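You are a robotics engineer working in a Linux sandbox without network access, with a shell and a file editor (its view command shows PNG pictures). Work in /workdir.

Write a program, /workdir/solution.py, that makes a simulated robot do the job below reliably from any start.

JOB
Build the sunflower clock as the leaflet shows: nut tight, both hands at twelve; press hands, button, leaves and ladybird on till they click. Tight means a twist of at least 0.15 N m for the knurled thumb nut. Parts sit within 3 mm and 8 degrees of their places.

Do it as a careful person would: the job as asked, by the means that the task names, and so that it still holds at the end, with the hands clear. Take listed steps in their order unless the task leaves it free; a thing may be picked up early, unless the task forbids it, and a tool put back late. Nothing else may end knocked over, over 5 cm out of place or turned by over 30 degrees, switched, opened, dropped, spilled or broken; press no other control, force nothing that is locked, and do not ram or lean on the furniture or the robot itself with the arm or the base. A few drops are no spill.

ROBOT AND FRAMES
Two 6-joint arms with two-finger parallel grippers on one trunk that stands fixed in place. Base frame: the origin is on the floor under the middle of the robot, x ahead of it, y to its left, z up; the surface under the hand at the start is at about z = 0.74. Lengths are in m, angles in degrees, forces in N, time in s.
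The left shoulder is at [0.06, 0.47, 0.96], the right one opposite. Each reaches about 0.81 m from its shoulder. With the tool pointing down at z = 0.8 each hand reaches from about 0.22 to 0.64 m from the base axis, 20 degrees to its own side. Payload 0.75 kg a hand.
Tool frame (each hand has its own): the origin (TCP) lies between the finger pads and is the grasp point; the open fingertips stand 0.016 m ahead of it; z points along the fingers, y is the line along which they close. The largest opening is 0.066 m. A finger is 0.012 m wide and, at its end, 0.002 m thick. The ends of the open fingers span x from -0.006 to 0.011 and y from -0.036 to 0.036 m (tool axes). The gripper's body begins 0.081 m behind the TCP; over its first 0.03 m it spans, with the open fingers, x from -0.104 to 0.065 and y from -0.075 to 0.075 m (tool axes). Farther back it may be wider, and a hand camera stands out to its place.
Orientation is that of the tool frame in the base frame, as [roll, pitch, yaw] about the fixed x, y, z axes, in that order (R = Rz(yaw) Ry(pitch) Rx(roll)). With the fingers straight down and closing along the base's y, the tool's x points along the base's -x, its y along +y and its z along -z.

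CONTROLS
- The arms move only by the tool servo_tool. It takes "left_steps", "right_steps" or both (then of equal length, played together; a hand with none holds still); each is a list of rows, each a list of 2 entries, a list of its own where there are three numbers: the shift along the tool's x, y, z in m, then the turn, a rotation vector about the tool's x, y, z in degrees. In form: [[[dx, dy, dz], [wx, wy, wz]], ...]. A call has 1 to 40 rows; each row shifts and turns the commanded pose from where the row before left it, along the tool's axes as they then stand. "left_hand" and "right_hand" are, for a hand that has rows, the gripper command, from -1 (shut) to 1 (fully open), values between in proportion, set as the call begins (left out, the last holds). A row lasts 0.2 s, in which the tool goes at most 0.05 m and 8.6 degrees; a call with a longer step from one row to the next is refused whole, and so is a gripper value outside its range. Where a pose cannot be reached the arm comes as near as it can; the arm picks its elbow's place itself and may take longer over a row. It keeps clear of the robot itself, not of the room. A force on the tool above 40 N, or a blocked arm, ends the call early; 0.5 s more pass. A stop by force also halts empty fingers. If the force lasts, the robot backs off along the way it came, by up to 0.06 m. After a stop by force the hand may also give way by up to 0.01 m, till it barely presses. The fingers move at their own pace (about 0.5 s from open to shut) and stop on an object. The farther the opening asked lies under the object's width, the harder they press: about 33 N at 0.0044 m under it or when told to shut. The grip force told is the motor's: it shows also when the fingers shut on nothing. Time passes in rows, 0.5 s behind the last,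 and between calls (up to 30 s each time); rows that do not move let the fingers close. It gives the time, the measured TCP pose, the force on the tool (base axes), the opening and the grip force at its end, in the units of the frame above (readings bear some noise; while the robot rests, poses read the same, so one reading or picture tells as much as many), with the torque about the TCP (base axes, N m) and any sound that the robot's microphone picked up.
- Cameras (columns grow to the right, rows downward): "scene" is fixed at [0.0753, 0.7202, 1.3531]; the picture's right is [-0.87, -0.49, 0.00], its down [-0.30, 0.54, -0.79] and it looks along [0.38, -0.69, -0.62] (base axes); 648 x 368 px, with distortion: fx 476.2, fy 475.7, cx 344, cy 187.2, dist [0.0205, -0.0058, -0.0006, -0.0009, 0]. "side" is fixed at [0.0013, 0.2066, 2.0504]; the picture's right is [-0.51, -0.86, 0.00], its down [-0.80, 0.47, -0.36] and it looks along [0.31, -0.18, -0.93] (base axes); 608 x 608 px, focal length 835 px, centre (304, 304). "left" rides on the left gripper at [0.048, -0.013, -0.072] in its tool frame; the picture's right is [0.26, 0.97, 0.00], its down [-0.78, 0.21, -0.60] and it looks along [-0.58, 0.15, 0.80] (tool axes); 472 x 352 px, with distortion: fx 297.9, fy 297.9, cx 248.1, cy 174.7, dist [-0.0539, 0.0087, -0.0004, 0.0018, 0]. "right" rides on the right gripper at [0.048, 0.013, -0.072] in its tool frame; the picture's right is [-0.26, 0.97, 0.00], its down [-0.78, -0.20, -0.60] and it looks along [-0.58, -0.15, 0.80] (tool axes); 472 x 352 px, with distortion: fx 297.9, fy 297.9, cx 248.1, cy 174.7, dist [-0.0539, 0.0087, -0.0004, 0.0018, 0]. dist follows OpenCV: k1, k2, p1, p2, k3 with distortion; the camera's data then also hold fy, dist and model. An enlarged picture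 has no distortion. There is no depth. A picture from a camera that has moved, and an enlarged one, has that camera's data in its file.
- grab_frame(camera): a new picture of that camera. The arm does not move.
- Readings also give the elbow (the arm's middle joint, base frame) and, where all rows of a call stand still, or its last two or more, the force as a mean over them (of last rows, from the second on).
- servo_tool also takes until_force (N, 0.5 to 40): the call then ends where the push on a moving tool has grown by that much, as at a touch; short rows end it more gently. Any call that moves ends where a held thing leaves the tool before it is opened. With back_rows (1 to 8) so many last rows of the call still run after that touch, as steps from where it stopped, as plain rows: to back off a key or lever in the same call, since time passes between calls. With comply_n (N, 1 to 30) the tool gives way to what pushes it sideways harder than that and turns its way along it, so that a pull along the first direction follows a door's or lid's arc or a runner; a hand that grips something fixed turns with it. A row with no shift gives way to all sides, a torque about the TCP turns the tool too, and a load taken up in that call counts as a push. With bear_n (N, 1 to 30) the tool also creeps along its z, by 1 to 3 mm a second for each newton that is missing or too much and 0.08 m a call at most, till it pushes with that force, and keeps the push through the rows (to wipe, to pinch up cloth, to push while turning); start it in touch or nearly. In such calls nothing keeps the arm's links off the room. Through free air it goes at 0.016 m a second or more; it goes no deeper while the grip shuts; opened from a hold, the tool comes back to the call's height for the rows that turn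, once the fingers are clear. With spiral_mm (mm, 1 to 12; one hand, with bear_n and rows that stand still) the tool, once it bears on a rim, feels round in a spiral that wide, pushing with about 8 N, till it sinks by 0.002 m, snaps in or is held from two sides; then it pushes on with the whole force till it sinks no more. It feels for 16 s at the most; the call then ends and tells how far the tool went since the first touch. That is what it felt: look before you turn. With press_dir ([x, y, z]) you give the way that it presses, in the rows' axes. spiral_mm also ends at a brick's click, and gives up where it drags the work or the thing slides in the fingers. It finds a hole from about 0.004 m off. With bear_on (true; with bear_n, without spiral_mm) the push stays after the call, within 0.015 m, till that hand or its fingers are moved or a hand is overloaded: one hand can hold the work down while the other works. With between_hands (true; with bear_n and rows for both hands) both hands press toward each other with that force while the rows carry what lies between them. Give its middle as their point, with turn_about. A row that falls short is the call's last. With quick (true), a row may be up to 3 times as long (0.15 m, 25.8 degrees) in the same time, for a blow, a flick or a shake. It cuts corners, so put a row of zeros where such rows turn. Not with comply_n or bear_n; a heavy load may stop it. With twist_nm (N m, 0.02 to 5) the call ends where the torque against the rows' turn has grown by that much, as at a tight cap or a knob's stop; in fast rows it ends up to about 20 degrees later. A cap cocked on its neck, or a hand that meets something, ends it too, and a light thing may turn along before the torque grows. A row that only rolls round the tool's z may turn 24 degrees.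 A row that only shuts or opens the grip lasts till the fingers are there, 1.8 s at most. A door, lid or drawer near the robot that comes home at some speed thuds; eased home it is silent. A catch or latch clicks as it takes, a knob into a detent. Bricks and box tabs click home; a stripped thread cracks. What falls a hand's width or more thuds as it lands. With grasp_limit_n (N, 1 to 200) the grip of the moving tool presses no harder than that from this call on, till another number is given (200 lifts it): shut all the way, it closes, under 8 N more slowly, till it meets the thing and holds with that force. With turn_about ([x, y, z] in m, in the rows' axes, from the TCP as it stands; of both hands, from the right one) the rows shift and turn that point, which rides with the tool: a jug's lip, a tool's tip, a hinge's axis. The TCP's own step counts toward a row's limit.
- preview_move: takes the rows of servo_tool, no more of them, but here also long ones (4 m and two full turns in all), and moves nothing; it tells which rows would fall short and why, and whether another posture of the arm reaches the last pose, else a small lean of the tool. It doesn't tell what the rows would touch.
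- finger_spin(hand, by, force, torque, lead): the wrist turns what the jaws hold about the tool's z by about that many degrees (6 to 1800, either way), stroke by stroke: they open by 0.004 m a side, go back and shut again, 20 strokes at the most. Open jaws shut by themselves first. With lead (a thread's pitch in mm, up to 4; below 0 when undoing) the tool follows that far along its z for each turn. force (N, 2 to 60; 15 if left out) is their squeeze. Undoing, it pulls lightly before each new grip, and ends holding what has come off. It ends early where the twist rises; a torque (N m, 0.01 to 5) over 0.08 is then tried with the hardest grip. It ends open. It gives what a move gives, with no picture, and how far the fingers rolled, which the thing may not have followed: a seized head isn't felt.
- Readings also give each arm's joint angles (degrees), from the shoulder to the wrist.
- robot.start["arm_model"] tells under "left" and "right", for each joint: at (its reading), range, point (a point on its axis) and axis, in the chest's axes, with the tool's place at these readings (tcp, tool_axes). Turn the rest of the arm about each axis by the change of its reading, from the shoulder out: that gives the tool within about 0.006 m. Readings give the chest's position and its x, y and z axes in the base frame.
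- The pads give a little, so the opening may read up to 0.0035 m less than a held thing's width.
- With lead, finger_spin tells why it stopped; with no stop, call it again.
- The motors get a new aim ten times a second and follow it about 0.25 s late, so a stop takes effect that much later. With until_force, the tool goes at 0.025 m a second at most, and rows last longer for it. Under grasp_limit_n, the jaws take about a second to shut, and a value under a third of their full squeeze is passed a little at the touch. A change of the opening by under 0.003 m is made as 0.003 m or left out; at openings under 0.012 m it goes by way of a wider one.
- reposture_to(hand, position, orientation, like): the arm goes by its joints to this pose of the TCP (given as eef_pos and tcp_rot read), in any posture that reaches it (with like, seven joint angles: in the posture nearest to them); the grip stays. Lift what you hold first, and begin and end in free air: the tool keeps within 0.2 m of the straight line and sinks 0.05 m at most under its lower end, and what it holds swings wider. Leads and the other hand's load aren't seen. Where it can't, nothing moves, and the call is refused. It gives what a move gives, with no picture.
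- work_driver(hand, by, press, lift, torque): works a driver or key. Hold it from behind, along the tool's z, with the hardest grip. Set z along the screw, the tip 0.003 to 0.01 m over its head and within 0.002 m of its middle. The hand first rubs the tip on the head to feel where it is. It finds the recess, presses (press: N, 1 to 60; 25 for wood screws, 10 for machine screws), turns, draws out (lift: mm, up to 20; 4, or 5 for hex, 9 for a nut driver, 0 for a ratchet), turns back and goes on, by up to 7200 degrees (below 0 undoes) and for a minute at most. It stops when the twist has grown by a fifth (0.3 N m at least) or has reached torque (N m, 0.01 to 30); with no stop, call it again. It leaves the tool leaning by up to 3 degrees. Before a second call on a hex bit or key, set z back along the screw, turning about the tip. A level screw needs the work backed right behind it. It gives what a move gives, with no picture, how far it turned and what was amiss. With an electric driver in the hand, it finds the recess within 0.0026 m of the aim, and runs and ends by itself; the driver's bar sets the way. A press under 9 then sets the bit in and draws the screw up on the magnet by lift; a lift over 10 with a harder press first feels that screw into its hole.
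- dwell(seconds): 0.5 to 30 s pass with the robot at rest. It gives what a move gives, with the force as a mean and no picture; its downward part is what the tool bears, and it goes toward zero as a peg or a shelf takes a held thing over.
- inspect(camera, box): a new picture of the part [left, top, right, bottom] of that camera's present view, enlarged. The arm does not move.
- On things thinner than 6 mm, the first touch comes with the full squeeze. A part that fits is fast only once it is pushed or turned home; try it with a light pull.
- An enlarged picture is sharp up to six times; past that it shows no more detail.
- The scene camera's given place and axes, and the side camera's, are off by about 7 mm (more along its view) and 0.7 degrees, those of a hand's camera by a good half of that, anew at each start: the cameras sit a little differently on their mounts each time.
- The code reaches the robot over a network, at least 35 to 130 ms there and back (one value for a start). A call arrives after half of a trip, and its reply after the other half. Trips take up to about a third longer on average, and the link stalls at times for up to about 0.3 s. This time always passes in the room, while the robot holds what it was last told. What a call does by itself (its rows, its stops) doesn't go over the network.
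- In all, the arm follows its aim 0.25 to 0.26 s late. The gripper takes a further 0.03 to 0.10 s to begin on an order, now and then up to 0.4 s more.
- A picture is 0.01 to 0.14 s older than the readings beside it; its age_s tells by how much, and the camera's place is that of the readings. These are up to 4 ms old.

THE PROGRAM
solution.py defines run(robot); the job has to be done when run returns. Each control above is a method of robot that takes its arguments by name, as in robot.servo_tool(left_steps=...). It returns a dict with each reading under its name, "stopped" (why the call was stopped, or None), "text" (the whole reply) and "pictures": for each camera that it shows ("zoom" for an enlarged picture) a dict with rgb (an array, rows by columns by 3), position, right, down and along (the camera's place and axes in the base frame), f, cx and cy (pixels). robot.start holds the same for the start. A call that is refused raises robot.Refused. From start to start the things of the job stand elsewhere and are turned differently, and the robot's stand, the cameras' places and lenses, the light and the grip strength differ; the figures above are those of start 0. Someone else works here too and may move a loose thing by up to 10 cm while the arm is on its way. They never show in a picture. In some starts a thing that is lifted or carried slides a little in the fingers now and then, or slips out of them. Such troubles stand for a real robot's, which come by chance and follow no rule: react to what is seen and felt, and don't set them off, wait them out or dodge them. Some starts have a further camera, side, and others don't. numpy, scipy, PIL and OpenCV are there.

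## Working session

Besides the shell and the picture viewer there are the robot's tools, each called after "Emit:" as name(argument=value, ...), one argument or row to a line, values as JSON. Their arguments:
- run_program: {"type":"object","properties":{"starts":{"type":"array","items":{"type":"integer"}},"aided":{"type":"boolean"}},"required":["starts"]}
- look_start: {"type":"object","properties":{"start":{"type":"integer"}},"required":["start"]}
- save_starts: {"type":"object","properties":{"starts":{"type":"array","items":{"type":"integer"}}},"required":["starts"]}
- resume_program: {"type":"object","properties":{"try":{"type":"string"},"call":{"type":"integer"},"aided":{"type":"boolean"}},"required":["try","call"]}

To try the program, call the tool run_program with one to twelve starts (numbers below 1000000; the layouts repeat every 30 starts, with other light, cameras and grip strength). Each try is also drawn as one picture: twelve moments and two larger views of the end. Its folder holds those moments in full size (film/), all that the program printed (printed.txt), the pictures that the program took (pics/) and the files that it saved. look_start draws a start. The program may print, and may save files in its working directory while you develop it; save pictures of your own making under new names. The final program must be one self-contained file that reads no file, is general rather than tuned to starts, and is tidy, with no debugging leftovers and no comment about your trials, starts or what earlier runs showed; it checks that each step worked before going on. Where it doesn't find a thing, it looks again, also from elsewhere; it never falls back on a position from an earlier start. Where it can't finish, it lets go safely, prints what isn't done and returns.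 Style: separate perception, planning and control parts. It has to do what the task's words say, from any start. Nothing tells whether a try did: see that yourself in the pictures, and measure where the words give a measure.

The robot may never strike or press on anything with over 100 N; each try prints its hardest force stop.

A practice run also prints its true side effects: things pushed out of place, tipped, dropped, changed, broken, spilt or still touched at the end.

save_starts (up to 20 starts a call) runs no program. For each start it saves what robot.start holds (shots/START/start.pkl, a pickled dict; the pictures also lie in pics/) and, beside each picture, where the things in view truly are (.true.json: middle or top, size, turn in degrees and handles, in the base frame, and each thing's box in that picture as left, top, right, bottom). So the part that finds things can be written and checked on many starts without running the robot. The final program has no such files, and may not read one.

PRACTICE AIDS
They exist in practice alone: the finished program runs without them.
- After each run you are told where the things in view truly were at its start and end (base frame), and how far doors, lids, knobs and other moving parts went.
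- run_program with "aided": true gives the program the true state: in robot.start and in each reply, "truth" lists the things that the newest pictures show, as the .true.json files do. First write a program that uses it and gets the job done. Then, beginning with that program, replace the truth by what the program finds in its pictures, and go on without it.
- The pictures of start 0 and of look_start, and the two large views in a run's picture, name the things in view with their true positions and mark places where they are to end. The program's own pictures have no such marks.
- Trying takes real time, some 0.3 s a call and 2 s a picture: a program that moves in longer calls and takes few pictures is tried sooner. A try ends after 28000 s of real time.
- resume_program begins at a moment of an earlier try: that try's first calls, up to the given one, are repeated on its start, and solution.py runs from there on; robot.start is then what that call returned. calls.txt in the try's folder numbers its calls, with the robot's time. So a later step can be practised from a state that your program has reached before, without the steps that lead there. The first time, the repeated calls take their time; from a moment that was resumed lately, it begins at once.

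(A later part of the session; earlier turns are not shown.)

View /workdir/tmp/a.png

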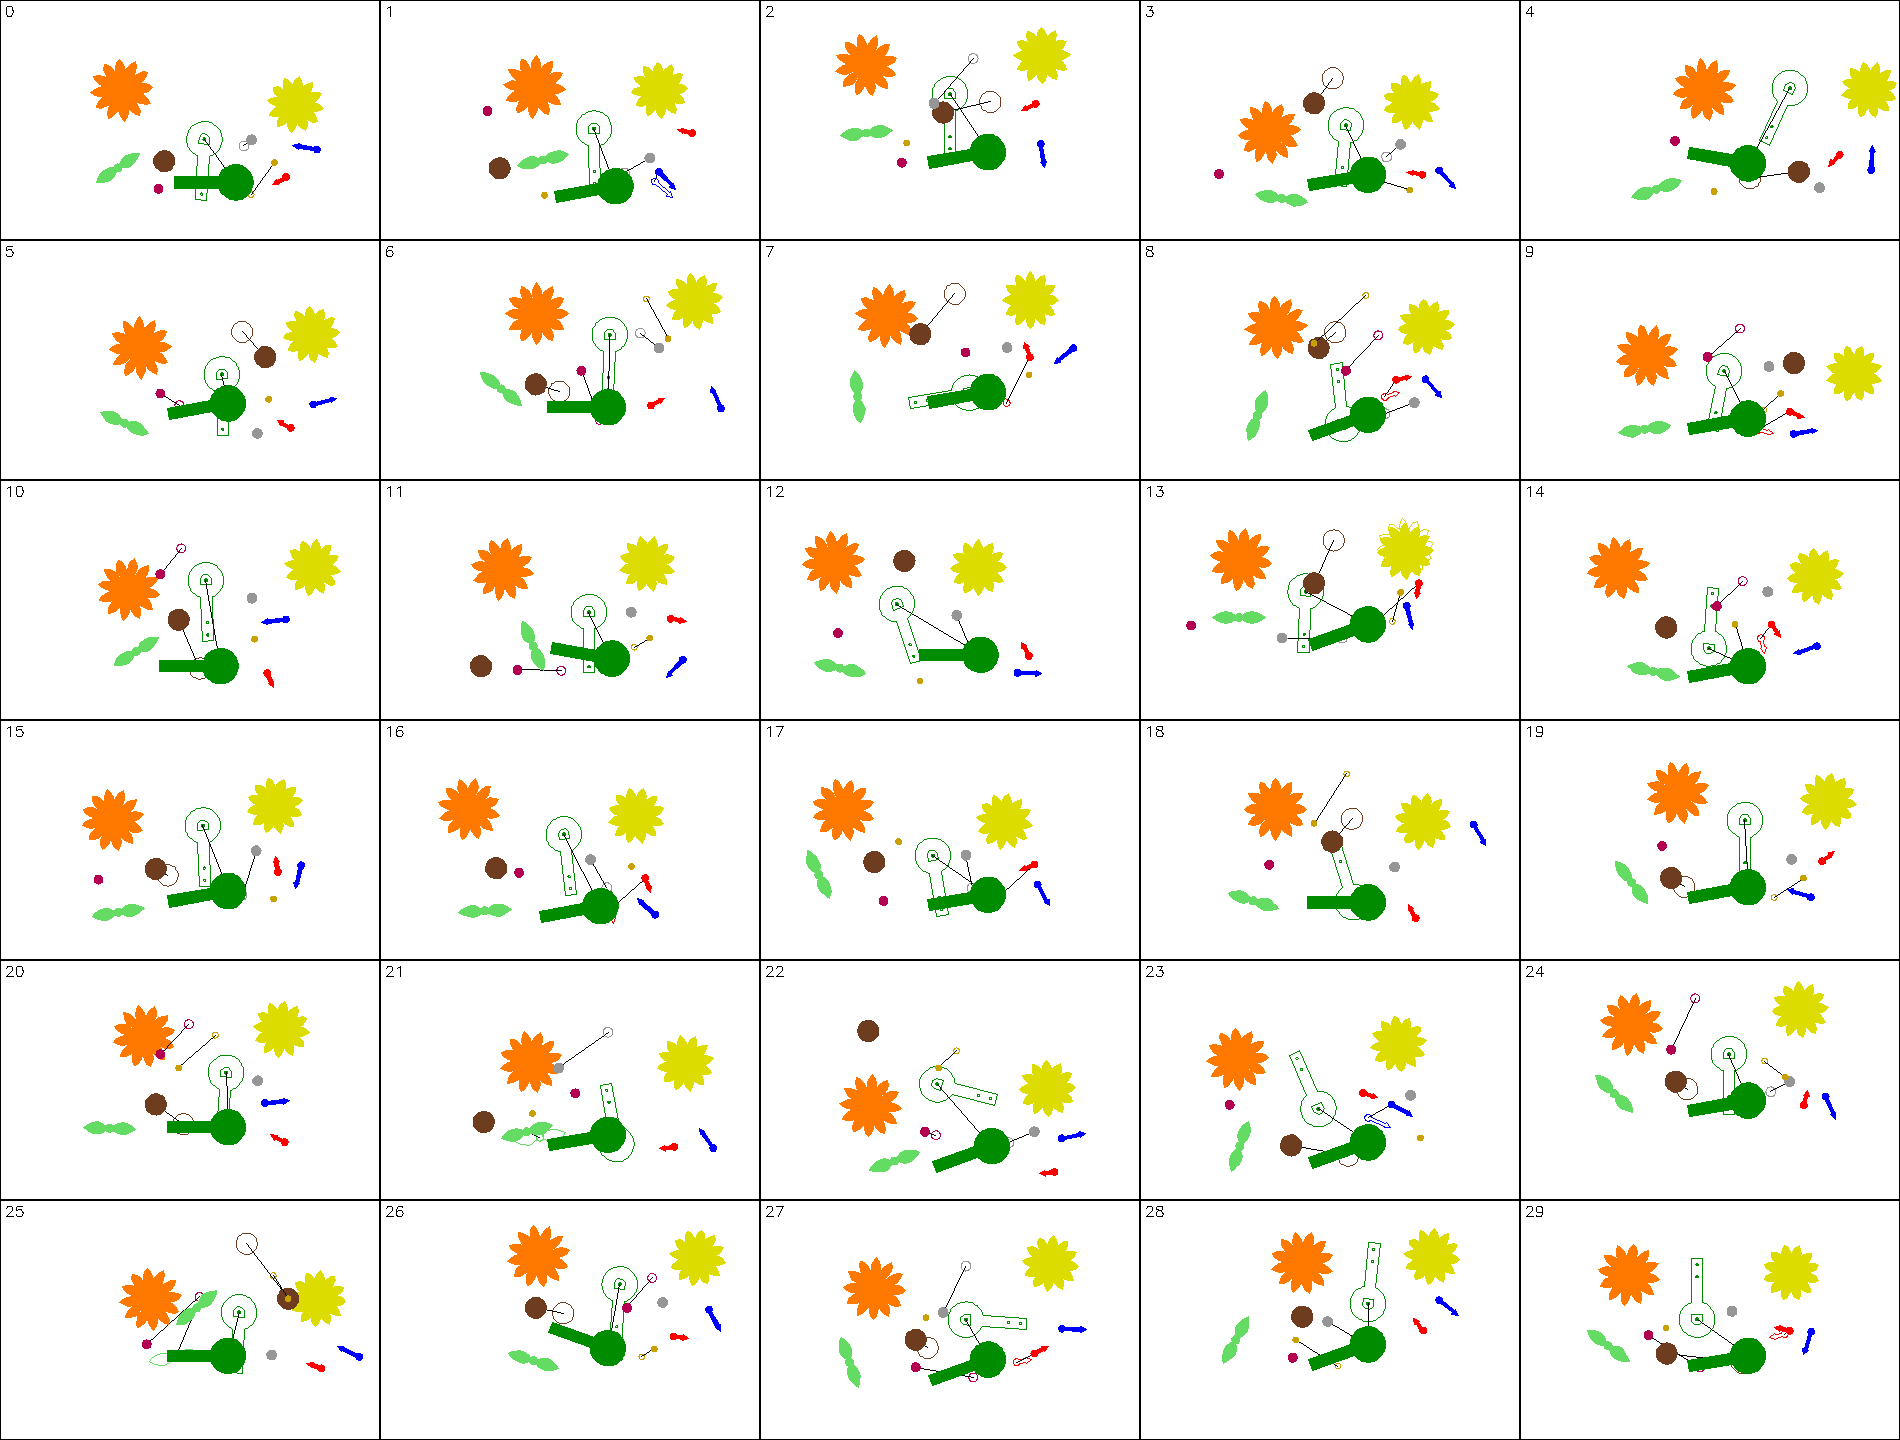

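```bash
cd /workdir; ls; wc -l src/*.py; cat src/00_head.py src/10_kit.py
```

```text
dev
pics
runs
shots
solution.py
src
start0
tmp
  248 src/00_head.py
  160 src/10_kit.py
  248 src/20_track.py
  126 src/22_colour.py
  138 src/25_scene.py
   72 src/30_kin.py
  248 src/35_plan.py
  145 src/40_arm.py
 1385 total
"""Builds the sunflower clock with two arms.

The file has five parts: geometry, the kit's shapes, perception, planning and
control. Lengths are in metres and angles in radians unless a name says mm or
the value is passed through np.radians.
"""
import functools
import itertools
from dataclasses import dataclass, replace

import cv2
import numpy as np
from scipy.spatial import ConvexHull
from scipy.spatial.transform import Rotation

MM = 1e-3
DEG = np.pi / 180
TABLE_Z = 0.74
UP = np.array([0.0, 0.0, 1.0])
HANGING = np.diag([1.0, -1.0, -1.0, 1.0])


# =============================================================================
# Geometry
# =============================================================================

def pose_of(position=(0, 0, 0), rotation=np.eye(3)):
    pose = np.eye(4)
    pose[:3, :3], pose[:3, 3] = rotation, position
    return pose


def turn(vector):
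    return cv2.Rodrigues(np.asarray(vector, float))[0]


def turn_vector(rotation):
    return Rotation.from_matrix(rotation[:3, :3]).as_rotvec()


def nearest_rotation(matrix):
    left, _, right = np.linalg.svd(matrix)
    return left @ right


def flat_pose(x, y, z=0.0, yaw=0.0):
    return pose_of((x, y, z), turn(UP * yaw))


def inverse(pose):
    return pose_of(-pose[:3, :3].T @ pose[:3, 3], pose[:3, :3].T)


def apply(pose, points):
    return np.asarray(points) @ pose[:3, :3].T + pose[:3, 3]


def nudge(pose, step):
    """The pose shifted and turned along its own axes."""
    return pose @ pose_of(step[:3], turn(step[3:]))


def step_between(first, second):
    """The inverse of nudge."""
    relative = inverse(first) @ second
    return np.r_[relative[:3, 3], turn_vector(relative)]


def shifted(pose, shift):
    return pose_of(pose[:3, 3] + shift, pose[:3, :3])


def yaw_of(pose):
    return np.arctan2(pose[1, 0] - pose[0, 1], pose[0, 0] + pose[1, 1])


def tilt_of(pose):
    return np.arccos(np.clip(pose[2, 2], -1, 1))


def wrap(angle, period=2 * np.pi):
    return (angle + period / 2) % period - period / 2


def heading(angle):
    return np.array([np.cos(angle), np.sin(angle), 0.0])


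def bearing_of(vector):
    return np.arctan2(vector[1], vector[0])


def norm(vectors):
    return np.linalg.norm(vectors, axis=-1)


def unit(vectors):
    return vectors / np.maximum(norm(vectors), 1e-12)[..., None]


def circle(radius, sides=48, phase=0.0):
    angles = phase + np.arange(sides) * 2 * np.pi / sides
    return radius * np.c_[np.cos(angles), np.sin(angles)]


class Prism:
    """A flat shape of even thickness: an outline and holes, all counter-clockwise, in mm."""
    CELL = 0.1 * MM

    def __init__(self, outline, holes, bottom, top):
        self.loops = [np.asarray(outline, float) * MM] + [np.asarray(h, float)[::-1] * MM for h in holes]
        self.bottom, self.top = bottom * MM, top * MM
        self.corner = self.loops[0].min(0) - MM
        self.raster = None

    def hull_points(self):
        return np.vstack([np.c_[self.loops[0], np.full(len(self.loops[0]), z)] for z in (self.bottom, self.top)])

    def edges(self, eye, spacing):
        """Points and tangents on the edges that show from the eye."""
        points, tangents = [], []
        for loop in self.loops:
            sides = np.roll(loop, -1, 0) - loop
            ends = np.cumsum(norm(sides))
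            count = max(int(ends[-1] / spacing), 8)
            along = (np.arange(count) + 0.5) * ends[-1] / count
            side = np.searchsorted(ends, along)
            ways = unit(sides)
            flat = loop[side] + sides[side] - ways[side] * (ends[side] - along)[:, None]
            facing = ways[:, 1] * (eye[0] - loop[:, 0]) - ways[:, 0] * (eye[1] - loop[:, 1]) > 0
            for z, open_face in ((self.top, eye[2] > self.top), (self.bottom, eye[2] < self.bottom)):
                shown = facing[side] | open_face
                points.append(np.c_[flat, np.full(count, z)][shown])
                tangents.append(np.c_[ways[side], np.zeros(count)][shown])
            before = np.roll(ways, 1, 0)
            convex = before[:, 0] * ways[:, 1] - before[:, 1] * ways[:, 0] > 0
            for corner in loop[convex & (facing != np.roll(facing, 1))]:
                slant = norm(eye[:2] - corner) / norm(eye - np.r_[corner, self.top])
                rungs = int((self.top - self.bottom) * slant / spacing)
                heights = self.bottom + (np.arange(rungs) + 0.5) / max(rungs, 1) * (self.top - self.bottom)
                points.append(np.c_[np.tile(corner, (rungs, 1)), heights])
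                tangents.append(np.tile(UP, (rungs, 1)))
        return np.vstack(points), np.vstack(tangents)

    def contains(self, points):
        if self.raster is None:
            size = np.ceil((self.loops[0].max(0) + MM - self.corner) / self.CELL).astype(int)
            raster = np.zeros(size[::-1], np.uint8)
            cv2.fillPoly(raster, [np.int32((loop - self.corner) / self.CELL) for loop in self.loops], 1)
            self.raster = cv2.erode(raster, np.ones((3, 3), np.uint8)).astype(bool)
        cells = np.clip(((points[..., :2] - self.corner) / self.CELL).astype(int), 0,
                        np.array(self.raster.shape[::-1]) - 1)
        return self.raster[cells[..., 1], cells[..., 0]]

    def hides(self, points, eye):
        return hides_within(self, points, eye, 14)


class Lathe:
    """An upright turned shape: (radius, height) pairs from the bottom up, in mm."""

    def __init__(self, profile, centre=(0, 0), creases=()):
        self.profile = np.asarray(profile, float) * MM
        self.centre = np.r_[centre, 0.0] * MM
        self.creases = creases
        self.bottom, self.top = self.profile[0, 1], self.profile[-1, 1]

    def hull_points(self):
        return np.vstack([np.c_[circle(r, 16), np.full(16, z)] for r, z in self.profile]) + self.centre

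    def edges(self, eye, spacing):
        """Points and tangents on the outline, and on the marked creases, as seen from the eye."""
        eye = eye - self.centre
        bearing, away = np.arctan2(eye[1], eye[0]), np.hypot(*eye[:2])
        rise = np.diff(self.profile, axis=0)
        normals = np.vstack([[0, -1], unit(np.c_[rise[:, 1], -rise[:, 0]]), [0, 1]])
        points, tangents = [], []
        for index, (radius, z) in enumerate(self.profile):
            count = max(int(2 * np.pi * radius / spacing), 6)
            angles = bearing + (np.arange(count) + 0.5) * 2 * np.pi / count
            below, above = (n[0] * (away * np.cos(angles - bearing) - radius) + n[1] * (eye[2] - z) > 0
                            for n in normals[index:index + 2])
            angles = angles[(below | above) if index in self.creases else (below != above)]
            points.append(np.c_[radius * np.cos(angles), radius * np.sin(angles), np.full(len(angles), z)])
            tangents.append(np.c_[-np.sin(angles), np.cos(angles), np.zeros(len(angles))])
        for (radius, z), (wider, higher), (out, up) in zip(self.profile, rise, normals[1:]):
            limb = (radius - up / max(out, 1e-9) * (eye[2] - z)) / max(away, 1e-9)
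            if abs(limb) >= 1:
                continue
            for angle in (bearing - np.arccos(limb), bearing + np.arccos(limb)):
                start, way = radius * heading(angle) + z * UP, wider * heading(angle) + higher * UP
                count = int(norm(np.cross(way, unit(eye - start))) / spacing + 0.5)
                points.append(start + np.outer((np.arange(count) + 0.5) / max(count, 1), way))
                tangents.append(np.tile(unit(way), (count, 1)))
        return np.vstack(points) + self.centre, np.vstack(tangents)

    def contains(self, points):
        radius = np.interp(points[..., 2], self.profile[:, 1], self.profile[:, 0])
        return norm(points[..., :2] - self.centre[:2]) < radius - 0.08 * MM

    def hides(self, points, eye):
        return hides_within(self, points, eye, 24)


def hides_within(solid, points, eye, probes):
    """Whether the lines from the points to the eye pass through an upright solid."""
    rays = eye - points
    climb = np.where(np.abs(rays[:, 2]) < 1e-9, 1e-9, rays[:, 2])
    enter, leave = np.sort(np.clip(np.c_[solid.bottom - points[:, 2], solid.top - points[:, 2]]
                                   / climb[:, None], 0, 1), axis=1).T
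    shares = enter[:, None] + np.outer(leave - enter, np.linspace(0.02, 0.98, probes))
    return solid.contains(points[:, None] + shares[..., None] * rays[:, None]).any(1) & (leave - enter > 1e-5)


class Block:
    """A convex shape given by its corners in mm. Among the cut corners, where it goes on, it has no edges."""

    def __init__(self, corners, cut=()):
        self.corners = np.array([*corners, *cut], float) * MM
        hull = ConvexHull(self.corners)
        self.planes = hull.equations
        ridges = [(face, other, *np.delete(hull.simplices[face], k))
                  for face, others in enumerate(hull.neighbors) for k, other in enumerate(others) if face < other]
        self.ridges = [ridge for ridge in ridges if min(ridge[2:]) < len(corners)]

    def hull_points(self):
        return self.corners

    def edges(self, eye, spacing):
        """Points and tangents on the outline as seen from the eye."""
        facing = self.planes @ np.r_[eye, 1] > 0
        points, tangents = [np.zeros((0, 3))], [np.zeros((0, 3))]
        for face, other, first, second in self.ridges:
            if facing[face] != facing[other]:
                start, way = self.corners[first], self.corners[second] - self.corners[first]
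                count = int(norm(np.cross(way, unit(eye - start))) / spacing + 0.5)
                points.append(start + np.outer((np.arange(count) + 0.5) / max(count, 1), way))
                tangents.append(np.tile(unit(way), (count, 1)))
        return np.vstack(points), np.vstack(tangents)

    def distance(self, points):
        return (points @ self.planes[:, :3].T + self.planes[:, 3]).max(1)

    def hides(self, points, eye):
        outside = points @ self.planes[:, :3].T + self.planes[:, 3] + 0.03 * MM
        rate = (eye - points) @ self.planes[:, :3].T
        crossing = -outside / np.where(np.abs(rate) < 1e-12, 1e-12, rate)
        return (np.where(rate < 0, crossing, 0).max(1).clip(0) < np.where(rate >= 0, crossing, 1).min(1).clip(None, 1))


# =============================================================================
# The kit and the gripper (sizes in mm)
# =============================================================================

def turned(points, degrees):
    return np.asarray(points, float) @ turn(UP * degrees * DEG)[:2, :2].T


def arc(radius, start, end, count):
    angles = np.linspace(start, end, count)
    return radius * np.c_[np.cos(angles), np.sin(angles)]


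def mirrored(half):
    """A petal or leaf along x from its upper edge, which starts at the tip."""
    return [(u, -v) for u, v in half[:0:-1]] + half


def house(half_width, eaves, ridge, top, bottom):
    return [(-half_width, bottom), (half_width, bottom), (half_width, eaves),
            (ridge, top), (-ridge, top), (-half_width, eaves)]


def petal_ring(petal, phase):
    outline = np.vstack([turned(petal, phase + 30 * k) for k in range(12)])
    return [Prism(outline, [house(14.8, 5.3, 5.35, 15.8, -12.8)], 0, 10.55)]


def washer(radius, hole, thickness):
    return [Prism(circle(radius), [circle(hole, 24)], 0, thickness)]


def clock_hand(length, hole):
    neck = np.arcsin(4.5 / 8.92)
    arrow = [(4.5, length - 16.9), (7.5, length - 15), (0, length), (-7.5, length - 15), (-4.5, length - 16.9)]
    return [Prism([*arrow, *arc(8.92, np.pi / 2 + neck, 2.5 * np.pi - neck, 32)], [circle(hole, 24)], 0, 8.95)]


def leaf_pair():
    leaf = mirrored([(69.1, 0), (61.5, 5.8), (54, 10.1), (45, 13.9), (34, 15.9), (23, 14.1), (15.5, 10.5), (8.5, 4.6)])
    return washer(10.45, 3.66, 11.6) + [Prism(turned(leaf, angle), [], 0, 11.6) for angle in (10, 190)]


def stalk_shape():
    neck = np.arcsin(15 / 46.8)
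    plate = [(-15, -160), (15, -160), *arc(46.8, neck - np.pi / 2, 1.5 * np.pi - neck, 64)]
    shaft = [[(3.85, 41.3), (3.85, 64)], [(2.67, 64), (2.67, 77.8)], [(1.93, 77.8), (1.93, 88.2)],
             [(1.3, 88.2), (1.3, 92.9), (0.8, 94.4)]]
    return ([Prism(plate, [], 0, 21.5), Prism(house(14, 5, 5.8, 14.07, -12), [], 21.5, 41.3)]
            + [Lathe(profile) for profile in shaft]
            + [Lathe([(2.93, 21.5), (2.93, 28.8), (1.44, 30.8)], (0, y)) for y in (-112, -144)])


@dataclass(frozen=True)
class Pinch:
    """Where the fingertips take a part: their middle, the bearing of the tool's x axis, and the part's width there."""
    x: float
    y: float
    z: float
    bearing: float
    width: float
    cost: float = 0.0


@dataclass(eq=False)
class Kind:
    """A part of the kit. Its frame has its origin at the foot of its hole and, once built in, the stalk's axes."""
    name: str
    colours: tuple
    solids: list
    period: int             # the turn in degrees after which it looks the same; 0 if it is round
    pinches: list
    seat: tuple = ()        # where its origin ends on the stalk
    entry: float = 0.0      # the height of the post's tip that it goes over
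    clicks: bool = False
    lookalikes: tuple = ()  # other poses in which its outline is nearly the same

    def skin(self):
        """Points spread over its upper side."""
        hull = np.vstack([solid.hull_points() for solid in self.solids])
        spacing = max(2 * MM, np.ptp(hull[:, :2], axis=0).max() / 40)
        axes = [np.arange(low + spacing / 2, high, spacing) for low, high in zip(hull.min(0)[:2], hull.max(0)[:2])]
        heights = np.arange(0.5 * MM, 0.05, 0.5 * MM)
        grid = np.stack(np.meshgrid(*axes, heights), -1).reshape(-1, len(heights), 3)
        filled = np.any([s.contains(grid) & (heights > s.bottom) & (heights < s.top) for s in self.solids], axis=0)
        return np.c_[grid[:, 0, :2], (filled * heights).max(1) + 0.7 * MM][filled.any(1)]

    def rim(self):
        """Its skin, and points all along its upper edges."""
        edges = [solid.edges(np.array([0.3, 0, 1.0]), 3 * MM)[0] for solid in self.solids]
        return np.vstack([self.skin[::2], *edges])

    def seat_pose(self):
        return pose_of(np.array(self.seat) * MM)


def rim_pinches(width):
    return [Pinch(0, 0, 1.5, bearing, width) for bearing in range(0, 360, 15)]


def hub_pinches(axis, width):
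    return [Pinch(0, 0, 1.5, bearing, width) for bearing in (axis, axis + 180)]


def petal_pinches(phase, radius, width):
    """Across each pair of neighbouring petals, where their outer edges run parallel."""
    return [Pinch(*turned((radius, 0), bearing), 1.5, bearing, width) for bearing in range(phase, 360, 30)]


PETAL_TURNS = tuple(flat_pose(0, 0, 0, angle * DEG) for angle in range(30, 360, 30))

STALK = Kind('stalk', ('green',), stalk_shape(), 360,
             [Pinch(0, y, 5, bearing, 30, -y / 40) for y in (-62, -75, -92) for bearing in (90, 270)]
             + [Pinch(0, -3, 25, bearing, 28, 3) for bearing in (90, 270)]
             + [Pinch(0, 1, 25, bearing, 26, 3) for bearing in (0, 180)])
RING = Kind('large petal ring', ('orange',),
            petal_ring(mirrored([(81.9, 0), (72.8, 7.4), (60.7, 11.7), (49.3, 12.4), (38.4, 9.6)]), 15),
            360, petal_pinches(0, 60, 54), (0, 0, 22), 94.4, lookalikes=PETAL_TURNS)
DIAL = Kind('numbered petal ring', ('yellow',),
            petal_ring(mirrored([(73.9, 0), (65.75, 7.5), (54.8, 11.65), (46, 12.3)])[:-1], 0),
            360, petal_pinches(15, 54, 51), (0, 0, 32.6), 94.4, lookalikes=PETAL_TURNS)
DISC = Kind('seed disc', ('brown',), washer(27.9, 4.68, 11.6), 0, rim_pinches(56), (0, 0, 43.2), 94.4)
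NUT = Kind('thumb nut', ('ochre', 'white', 'yellow'), washer(12.86, 4.53, 9.6), 0, rim_pinches(26), (0, 0, 54.8), 94.4)
HOUR = Kind('hour hand', ('red',), clock_hand(40.9, 3.02), 360, hub_pinches(90, 18), (0, 0, 66), 94.4,
            clicks=True, lookalikes=(flat_pose(0, 32 * MM, 0, np.pi),))
MINUTE = Kind('minute hand', ('blue',), clock_hand(63.9, 2.31), 360, hub_pinches(90, 18), (0, 0, 78), 94.4,
              clicks=True, lookalikes=(flat_pose(0, 55 * MM, 0, np.pi),))
BUTTON = Kind('button', ('ochre', 'yellow'), [Lathe([(7.47, 0), (7.47, 8.3), (5.7, 11.5), (2.8, 13.5), (0.2, 14)])],
              0, rim_pinches(15), (0, 0, 88), 94.4, clicks=True)
LEAVES = Kind('leaves', ('green',), leaf_pair(), 180, hub_pinches(10, 21), (0, -112, 22), 30.8, clicks=True)
LADYBIRD = Kind('ladybird', ('red',), [Lathe([(11.6, 0), (11.6, 9.3), (10.15, 13.4), (6.7, 16.5), (0.2, 17.6)])],
                0, rim_pinches(23), (0, -144, 22), 30.8, clicks=True)
STEPS = (RING, DIAL, DISC, NUT, HOUR, MINUTE, BUTTON, LEAVES, LADYBIRD)
KIT = (STALK, *STEPS)

FULL_OPENING = 66 * MM
FINGERTIPS = np.array([4.0, 0.0, 15.0]) * MM


def box_corners(xs, ys, zs):
    return list(itertools.product(xs, ys, zs))


def finger_shape(side):
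    """The blade of the finger on that side of the tool's y, with the inner face of its tip at y = 0."""
    return Block(box_corners((-0.8, 9.1), (-0.1 * side, 1.55 * side), (14,)),
                 box_corners((-14.2, 16.8), (3.5 * side, 17.9 * side), (-24,)))


def finger_root(side):
    return Block([], box_corners((-14.2, 16.8), (3.5 * side, 17.9 * side), (-24,))
                 + box_corners((-28, 27), (5 * side, 24 * side), (-62,)))


PALM = Block([], box_corners((-104, 30), (-75, 75), (-81, -130)))
CAMERA_HOUSING = Block([], box_corners((34, 66), (-28, 28), (-68, -110)))
```

```bash
cd /workdir; cat src/20_track.py src/22_colour.py
```

```text
# =============================================================================
# Perception: fitting shapes to the edges in pictures
# =============================================================================

class Frame:
    """A pose relative to a parent frame."""

    def __init__(self, local, parent=None):
        self.local, self.parent = local, parent

    def world(self):
        return self.local if self.parent is None else self.parent.world() @ self.local

    def chain(self):
        return [self] + (self.parent.chain() if self.parent else [])

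    def attach(self, parent):
        """Makes the frame ride on another one, or on none, from where it is."""
        self.local = self.world() if parent is None else inverse(parent.world()) @ self.world()
        self.parent = parent


class Body:
    """Solids that ride on a frame."""

    def __init__(self, solids, frame):
        self.solids, self.frame = solids, frame
        self.hull = np.vstack([solid.hull_points() for solid in solids])
        self.middle = (self.hull.min(0) + self.hull.max(0)) / 2
        self.radius = norm(self.hull - self.middle).max()

    def world_hull(self):
        return apply(self.frame.world(), self.hull)

    def hides(self, points, eye):
        """Which of the world points the body hides from the eye."""
        to_body = inverse(self.frame.world())
        points, eye = apply(to_body, points), apply(to_body, eye)
        near = np.flatnonzero(norm(np.cross(unit(points - eye), self.middle - eye)) < self.radius)
        result = np.zeros(len(points), bool)
        if len(near):
            result[near] = np.any([solid.hides(points[near], eye) for solid in self.solids], axis=0)
        return result


def hidden(points, eye, bodies):
    return np.any([body.hides(points, eye) for body in bodies], axis=0)


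class View:
    """An enlarged picture, which has no distortion, and the frame of the camera that took it."""

    def __init__(self, picture, frame):
        self.rgb = np.asarray(picture['rgb'])
        self.image = cv2.GaussianBlur(self.rgb.astype(np.float32), (0, 0), 0.7)
        self.focal = float(picture['f'])
        self.centre = np.array([picture['cx'], picture['cy']], float) - 0.5
        self.size = np.array(self.rgb.shape[1::-1])
        self.frame = frame
        self.fields = {}

    def eye(self):
        return self.frame.world()[:3, 3]

    def project(self, points):
        local = apply(inverse(self.frame.world()), points)
        return self.centre + self.focal * local[..., :2] / np.maximum(local[..., 2:], 1e-3)

    def inside(self, pixels, margin=0):
        return ((pixels >= margin) & (pixels <= self.size - 1 - margin)).all(-1)

    def scale_at(self, point):
        """Pixels per metre."""
        return self.focal / max(norm(point - self.eye()), 0.03)

    def sample(self, pixels):
        pixels = np.ascontiguousarray(pixels, np.float32)
        return cv2.remap(self.image, pixels[..., 0], pixels[..., 1], cv2.INTER_LINEAR, borderMode=cv2.BORDER_REPLICATE)

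    def edge_fields(self, shrink, border):
        """For eight directions, how clearly each pixel of the shrunk picture lies on an edge across that direction."""
        if (shrink, border) not in self.fields:
            image = cv2.resize(self.image, None, fx=1 / shrink, fy=1 / shrink, interpolation=cv2.INTER_AREA)
            image = cv2.GaussianBlur(image, (0, 0), 0.8)
            dx, dy = (cv2.Sobel(image, cv2.CV_32F, a, 1 - a, scale=1 / 8) for a in (1, 0))
            xx, xy, yy = (dx * dx).sum(2), (dx * dy).sum(2), (dy * dy).sum(2)
            fields = []
            for angle in np.arange(8) * np.pi / 8:
                across = np.cos(angle) ** 2 * xx + np.sin(2 * angle) * xy + np.sin(angle) ** 2 * yy
                field = across / (xx + yy + 1) * np.sqrt(np.maximum(across, 0) / (xx + yy + 150))
                fields.append(np.pad(np.float32(field), border))
            self.fields[shrink, border] = fields
        return self.fields[shrink, border]


class Outline:
    """The edge points of one body that one view shows, and where the picture has them."""
    SPACING = 4.0
    MIN_CONTRAST = 3.5

    def __init__(self, view, body, hiders):
        self.view, self.body = view, body
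        pose, eye = body.frame.world(), view.eye()
        self.scale = view.scale_at(apply(pose, body.middle))
        spacing = max(self.SPACING / self.scale, 0.3 * MM)
        edges = [solid.edges(apply(inverse(pose), eye), spacing) for solid in body.solids]
        points, tangents = (np.vstack(e) for e in zip(*edges))
        world = apply(pose, points)
        self.kept = np.flatnonzero(view.inside(view.project(world), 3))
        self.kept = self.kept[~hidden(world[self.kept], eye, hiders)]
        self.points, self.tangents = points[self.kept], tangents[self.kept]
        self.targets = self.normals = self.found = None

    def projected(self):
        pose = self.body.frame.world()
        pixels = self.view.project(apply(pose, self.points))
        ways = unit(self.view.project(apply(pose, self.points + 1e-4 * self.tangents)) - pixels)
        return pixels, ways[:, ::-1] * [1, -1]

    def search(self, reach):
        """Looks along each normal, so many pixels far, for the nearest clear edge that runs the right way."""
        pixels, self.normals = self.projected()
        offsets = np.arange(-np.ceil(reach) - 2, np.ceil(reach) + 2.1, 0.5)
        lines = pixels[:, None] + offsets[None, :, None] * self.normals[:, None]
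        sideways = 1.2 * (self.normals[:, ::-1] * [1, -1])[:, None]
        left, middle, right = (self.view.sample(lines + k * sideways) for k in (-1, 0, 1))
        profile = (left + middle + right) / 3
        across = norm(profile[:, 4:] - profile[:, :-4]) / 2
        lengthwise = norm(right - left)[:, 2:-2] / 2.4
        offsets = offsets[2:-2]
        before, peak, after = across[:, :-2], across[:, 1:-1], across[:, 2:]
        good = (peak >= before) & (peak > after) & (peak > self.MIN_CONTRAST) & (lengthwise[:, 1:-1] < 0.6 * peak + 1)
        merit = good * np.sqrt(np.minimum(peak, 30)) * np.exp(-(offsets[1:-1] / reach) ** 2)
        rows, best = np.arange(len(pixels)), merit.argmax(1)
        before, peak, after = before[rows, best], peak[rows, best], after[rows, best]
        offset = offsets[1:-1][best] + 0.25 * (before - after) / np.minimum(before - 2 * peak + after, -1e-6)
        self.found = merit[rows, best] > 0
        self.targets = pixels + np.where(self.found, offset, 0)[:, None] * self.normals

    def residuals(self):
        pixels = self.view.project(apply(self.body.frame.world(), self.points))
        return ((self.targets - pixels) * self.normals).sum(1)

    def jacobians(self, free):
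        """For each free frame, how far a step of it moves the points along their normals, in pixels."""
        camera = self.view.frame.world()
        world = apply(self.body.frame.world(), self.points)
        local = apply(inverse(camera), world)
        depth = local[:, 2:]
        pull = np.c_[self.normals, -(self.normals * local[:, :2]).sum(1, keepdims=True) / depth]
        pull = pull * self.view.focal / depth @ camera[:3, :3].T
        on_body, on_camera = self.body.frame.chain(), self.view.frame.chain()
        for frame in on_body + on_camera:
            sign = (frame in on_body) - (frame in on_camera)
            if sign and frame in free:
                pose = frame.world()
                yield frame, sign * np.c_[pull @ pose[:3, :3], np.cross(world - pose[:3, 3], pull) @ pose[:3, :3]]

    def noise(self):
        """How far off, in pixels, a rightly matched point may lie."""
        return np.hypot(0.5, 0.05 * MM * self.scale)

    def matches(self):
        return self.found & (np.abs(self.residuals()) < 2 * self.noise())

    def best_shift(self, reach):
        """The shift in the picture, up to reach pixels, that lays the most points on edges."""
        pixels, normals = self.projected()
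        shrink = max(1.0, round(reach / 20, 1))
        every = max(1, len(pixels) // 160)
        pixels, normals = (pixels[::every] + 0.5) / shrink - 0.5, normals[::every]
        span = int(np.ceil(reach / shrink))
        fields = self.view.edge_fields(shrink, span)
        bins = np.round(np.arctan2(normals[:, 1], normals[:, 0]) / np.pi * len(fields)).astype(int) % len(fields)
        cells = np.clip(np.round(pixels).astype(int), 0, np.array(fields[0].shape[::-1]) - 2 * span - 1)
        total = sum(fields[b][y:y + 2 * span + 1, x:x + 2 * span + 1] for b, (x, y) in zip(bins, cells)) / len(bins)
        grid = np.arange(-span, span + 1) / span
        total = total * (1 - 0.1 * (grid[:, None] ** 2 + grid ** 2))
        y, x = np.unravel_index(total.argmax(), total.shape)
        return (np.array([x, y]) - span) * shrink


class Fit:
    """Moves free frames until the edges of the tracked bodies lie on those in the views.

    Each free frame has a slack: how far off it may be, in mm and degrees along its own axes.
    """

    def __init__(self, views, tracked, hiders, slack):
        self.views, self.tracked, self.hiders = views, tracked, hiders
        self.priors = {frame: frame.local for frame in slack}
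        self.slots = {frame: slice(6 * k, 6 * k + 6) for k, frame in enumerate(slack)}
        self.stiffness = np.concatenate([np.repeat([MM, DEG], 3) * slack[frame] for frame in slack]) ** -2.0
        self.outlines = []

    def catch(self, view, body, reach):
        """Brings a body within a pixel or two of where the view shows it, from up to that length off."""
        outline = Outline(view, body, self.hiders)
        if len(outline.points) >= 6:
            shift = outline.best_shift(reach * outline.scale)
            pixels, outline.normals = outline.projected()
            outline.targets, outline.found = pixels + shift, np.ones(len(pixels), bool)
            for _ in range(3):
                self.step([outline], max(norm(shift) / 3, 2.0))
        return self

    def refine(self, reaches=(10, 6, 3, 2)):
        """Searches for the edges, so many pixels far in each round, and closes in on them."""
        for reach in reaches:
            outlines = [Outline(view, body, self.hiders) for view in self.views for body in self.tracked]
            self.outlines = [outline for outline in outlines if len(outline.points) >= 6]
            for outline in self.outlines:
                outline.search(max(reach, 3 * outline.noise()))
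            for softness in (reach / 2, reach / 3, reach / 4):
                self.step(self.outlines, softness)
        return self

    def step(self, outlines, softness):
        """One robust Gauss-Newton step."""
        normal = np.diag(self.stiffness)
        gradient = -self.stiffness * np.concatenate([step_between(p, frame.local) for frame, p in self.priors.items()])
        for outline in outlines:
            residuals = outline.residuals()
            spread = max(outline.noise(), softness)
            weights = outline.found / (1 + (residuals / (1.5 * spread)) ** 2) ** 2 / (2 * spread) ** 2
            rows = np.zeros((len(residuals), len(gradient)))
            for frame, block in outline.jacobians(self.slots):
                rows[:, self.slots[frame]] = block
            normal += rows.T @ (rows * weights[:, None])
            gradient += rows.T @ (weights * residuals)
        step = np.linalg.solve(normal, gradient)
        for frame, slot in self.slots.items():
            frame.local = nudge(frame.local, step[slot])

    def matches(self, body=None, view=None):
        return np.concatenate([np.zeros(0, bool)] + [outline.matches() for outline in self.outlines
                                                     if body in (None, outline.body) and view in (None, outline.view)])

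    def agreement(self, body=None, view=None):
        """The share of the visible edge points that the pictures bear out; 0 where too few are visible."""
        matches = self.matches(body, view)
        return matches.sum() / max(len(matches), 20)

    def undo(self, frames=None):
        for frame in frames or self.priors:
            frame.local = self.priors[frame]


# =============================================================================
# Perception: spotting parts by their colour
# =============================================================================

# Colours as multiples of the table's red, green and blue, which takes out the light and the camera's cast.
COLOURS = {
    'table': [(1, 1, 1), (0.6, 0.6, 0.6)],
    'dark': [(0.15, 0.15, 0.15)],
    'white': [(1.6, 1.75, 1.9)],
    'green': [(0.4, 0.88, 0.69)],
    'orange': [(1.48, 0.95, 0.47)],
    'yellow': [(1.47, 1.34, 0.45)],
    'brown': [(0.69, 0.55, 0.47), (0.45, 0.33, 0.3)],
    'ochre': [(1.14, 1.03, 0.66), (1.55, 1.55, 1.02)],
    'red': [(1.14, 0.4, 0.47)],
    'blue': [(0.34, 0.56, 1.38)],
    'slate': [(0.5, 0.7, 1.0)],
}
PLAIN = ('table', 'dark', 'white')

CELL = 1.5 * MM
MAP_CORNER, MAP_SHAPE = np.array([0.1, -0.5]), (760, 440)


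def cells_of(points):
    """Rows and columns on the map of the table."""
    cells = np.clip(np.round((points[..., :2] - MAP_CORNER) / CELL).astype(int), 0, np.array(MAP_SHAPE[::-1]) - 1)
    return cells[..., 1], cells[..., 0]


def look_up(table_map, points):
    return table_map[cells_of(points)]


def disc_mask(radius):
    return cv2.getStructuringElement(cv2.MORPH_ELLIPSE, (2 * round(radius / CELL) + 1,) * 2)


def colour_features(rgb):
    red, green, blue = np.moveaxis(np.log(np.asarray(rgb, np.float32) + 0.05), -1, 0)
    return np.stack([red - green, blue - green, 0.3 * green], -1)


def table_colour(view):
    """The commonest light colour that the view has where the kit lies."""
    points = [(x, y, TABLE_Z) for x in np.arange(0.28, 0.55, 0.01) for y in np.arange(-0.2, 0.35, 0.01)]
    pixels = view.project(np.array(points))
    colours = view.sample(pixels[view.inside(pixels)][None])[0]
    colours = colours[colours.min(1) > 50]
    features = colour_features(colours / 128)
    alike = norm(features[:, None] - features) < 0.06
    return np.median(colours[alike[alike.sum(1).argmax()]], axis=0)


class ColourView:
    """A view with a colour's name for each pixel."""

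    def __init__(self, view, table):
        self.view = view
        names, samples = zip(*[(name, sample) for name in COLOURS for sample in COLOURS[name]])
        features = colour_features(view.image / table)
        self.names = np.array(names)
        self.labels = np.argmin([((features - f) ** 2).sum(-1) for f in colour_features(samples)], axis=0)

    def mask(self, colours):
        return np.isin(self.names, colours)[self.labels].astype(np.uint8)

    def from_above(self, mask, height):
        """The mask on the map of the table, for things of that height."""
        to_camera = inverse(self.view.frame.world())
        plane = to_camera[:3] @ np.array([[CELL, 0, MAP_CORNER[0]], [0, CELL, MAP_CORNER[1]],
                                          [0, 0, TABLE_Z + height], [0, 0, 1]])
        lens = np.array([[self.view.focal, 0, self.view.centre[0]], [0, self.view.focal, self.view.centre[1]], [0, 0, 1]])
        top = cv2.warpPerspective(mask * np.float32(1), lens @ plane, MAP_SHAPE[::-1],
                                  flags=cv2.INTER_LINEAR | cv2.WARP_INVERSE_MAP)
        rows, columns = np.ogrid[:MAP_SHAPE[0], :MAP_SHAPE[1]]
        depth = plane[2, 0] * columns + plane[2, 1] * rows + plane[2, 2]
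        return ((top > 0.5) & (depth > 0) & (depth < 0.65)).astype(np.uint8)

    def candidates(self, kind):
        """Poses on the table where the part's colour has about its shape, with their merit, the best first."""
        top = self.from_above(self.mask(kind.colours), 0.8 * kind.solids[0].top)
        stencils = stencils_of(kind)
        reach = len(stencils[0][1]) // 2
        area = (stencils[0][1] > 0).sum()
        count, _, boxes, _ = cv2.connectedComponentsWithStats(cv2.dilate(top, disc_mask(CELL)))
        padded = np.pad(np.float32(top), 2 * reach)
        found = []
        for left, upper, width, height, size in boxes[1:]:
            if size > 0.45 * area:
                margin = reach // 3
                window = padded[upper + reach - margin:upper + height + 3 * reach + margin,
                                left + reach - margin:left + width + 3 * reach + margin]
                peaks = [(*cv2.minMaxLoc(cv2.matchTemplate(window, stencil, cv2.TM_CCORR))[1::2], yaw)
                         for yaw, stencil in stencils]
                merit, cell, yaw = max(peaks)
                place = MAP_CORNER + (np.add(cell, (left, upper)) - margin) * CELL
                found.append((merit, flat_pose(*place, TABLE_Z, yaw)))
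        paper = cv2.blur(np.float32(self.from_above(self.mask(['white']), 0)), (35, 35))
        found = [item for item in found if item[0] > 0.35 and look_up(paper, item[1][:3, 3]) < 0.35]
        return sorted(found, key=lambda item: -item[0])

    def share(self, body, colours, hiders):
        """How much of the body's visible top has one of the colours."""
        points = apply(body.frame.world(), body.kind.skin)
        pixels = self.view.project(points)
        shown = self.view.inside(pixels) & ~hidden(points, self.view.eye(), hiders)
        columns, rows = np.round(pixels[shown]).astype(int).T
        return self.mask(colours)[rows, columns].sum() / max(shown.sum(), 1)


@functools.lru_cache(maxsize=None)
def stencils_of(kind):
    """For some turns of the part, weights that count for its footprint and against what lies round it."""
    reach = int((norm(kind.skin[:, :2]).max() + 10 * MM) / CELL)
    grid = np.dstack([*np.meshgrid(*[np.arange(-reach, reach + 1) * CELL] * 2), np.full((2 * reach + 1,) * 2, MM)])
    period = 30 if len(kind.lookalikes) > 1 else kind.period
    stencils = []
    for yaw in np.arange(0, max(period, 1), min(10, max(period, 1) / 6 if period else 10)) * DEG:
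        points = apply(flat_pose(0, 0, 0, -yaw), grid)
        inside = np.any([solid.contains(points) for solid in kind.solids], axis=0).astype(np.uint8)
        around = cv2.dilate(inside, disc_mask(8 * MM)) - cv2.dilate(inside, disc_mask(2 * MM))
        stencils.append((yaw, np.float32(inside / inside.sum() - around / around.sum())))
    return stencils
```

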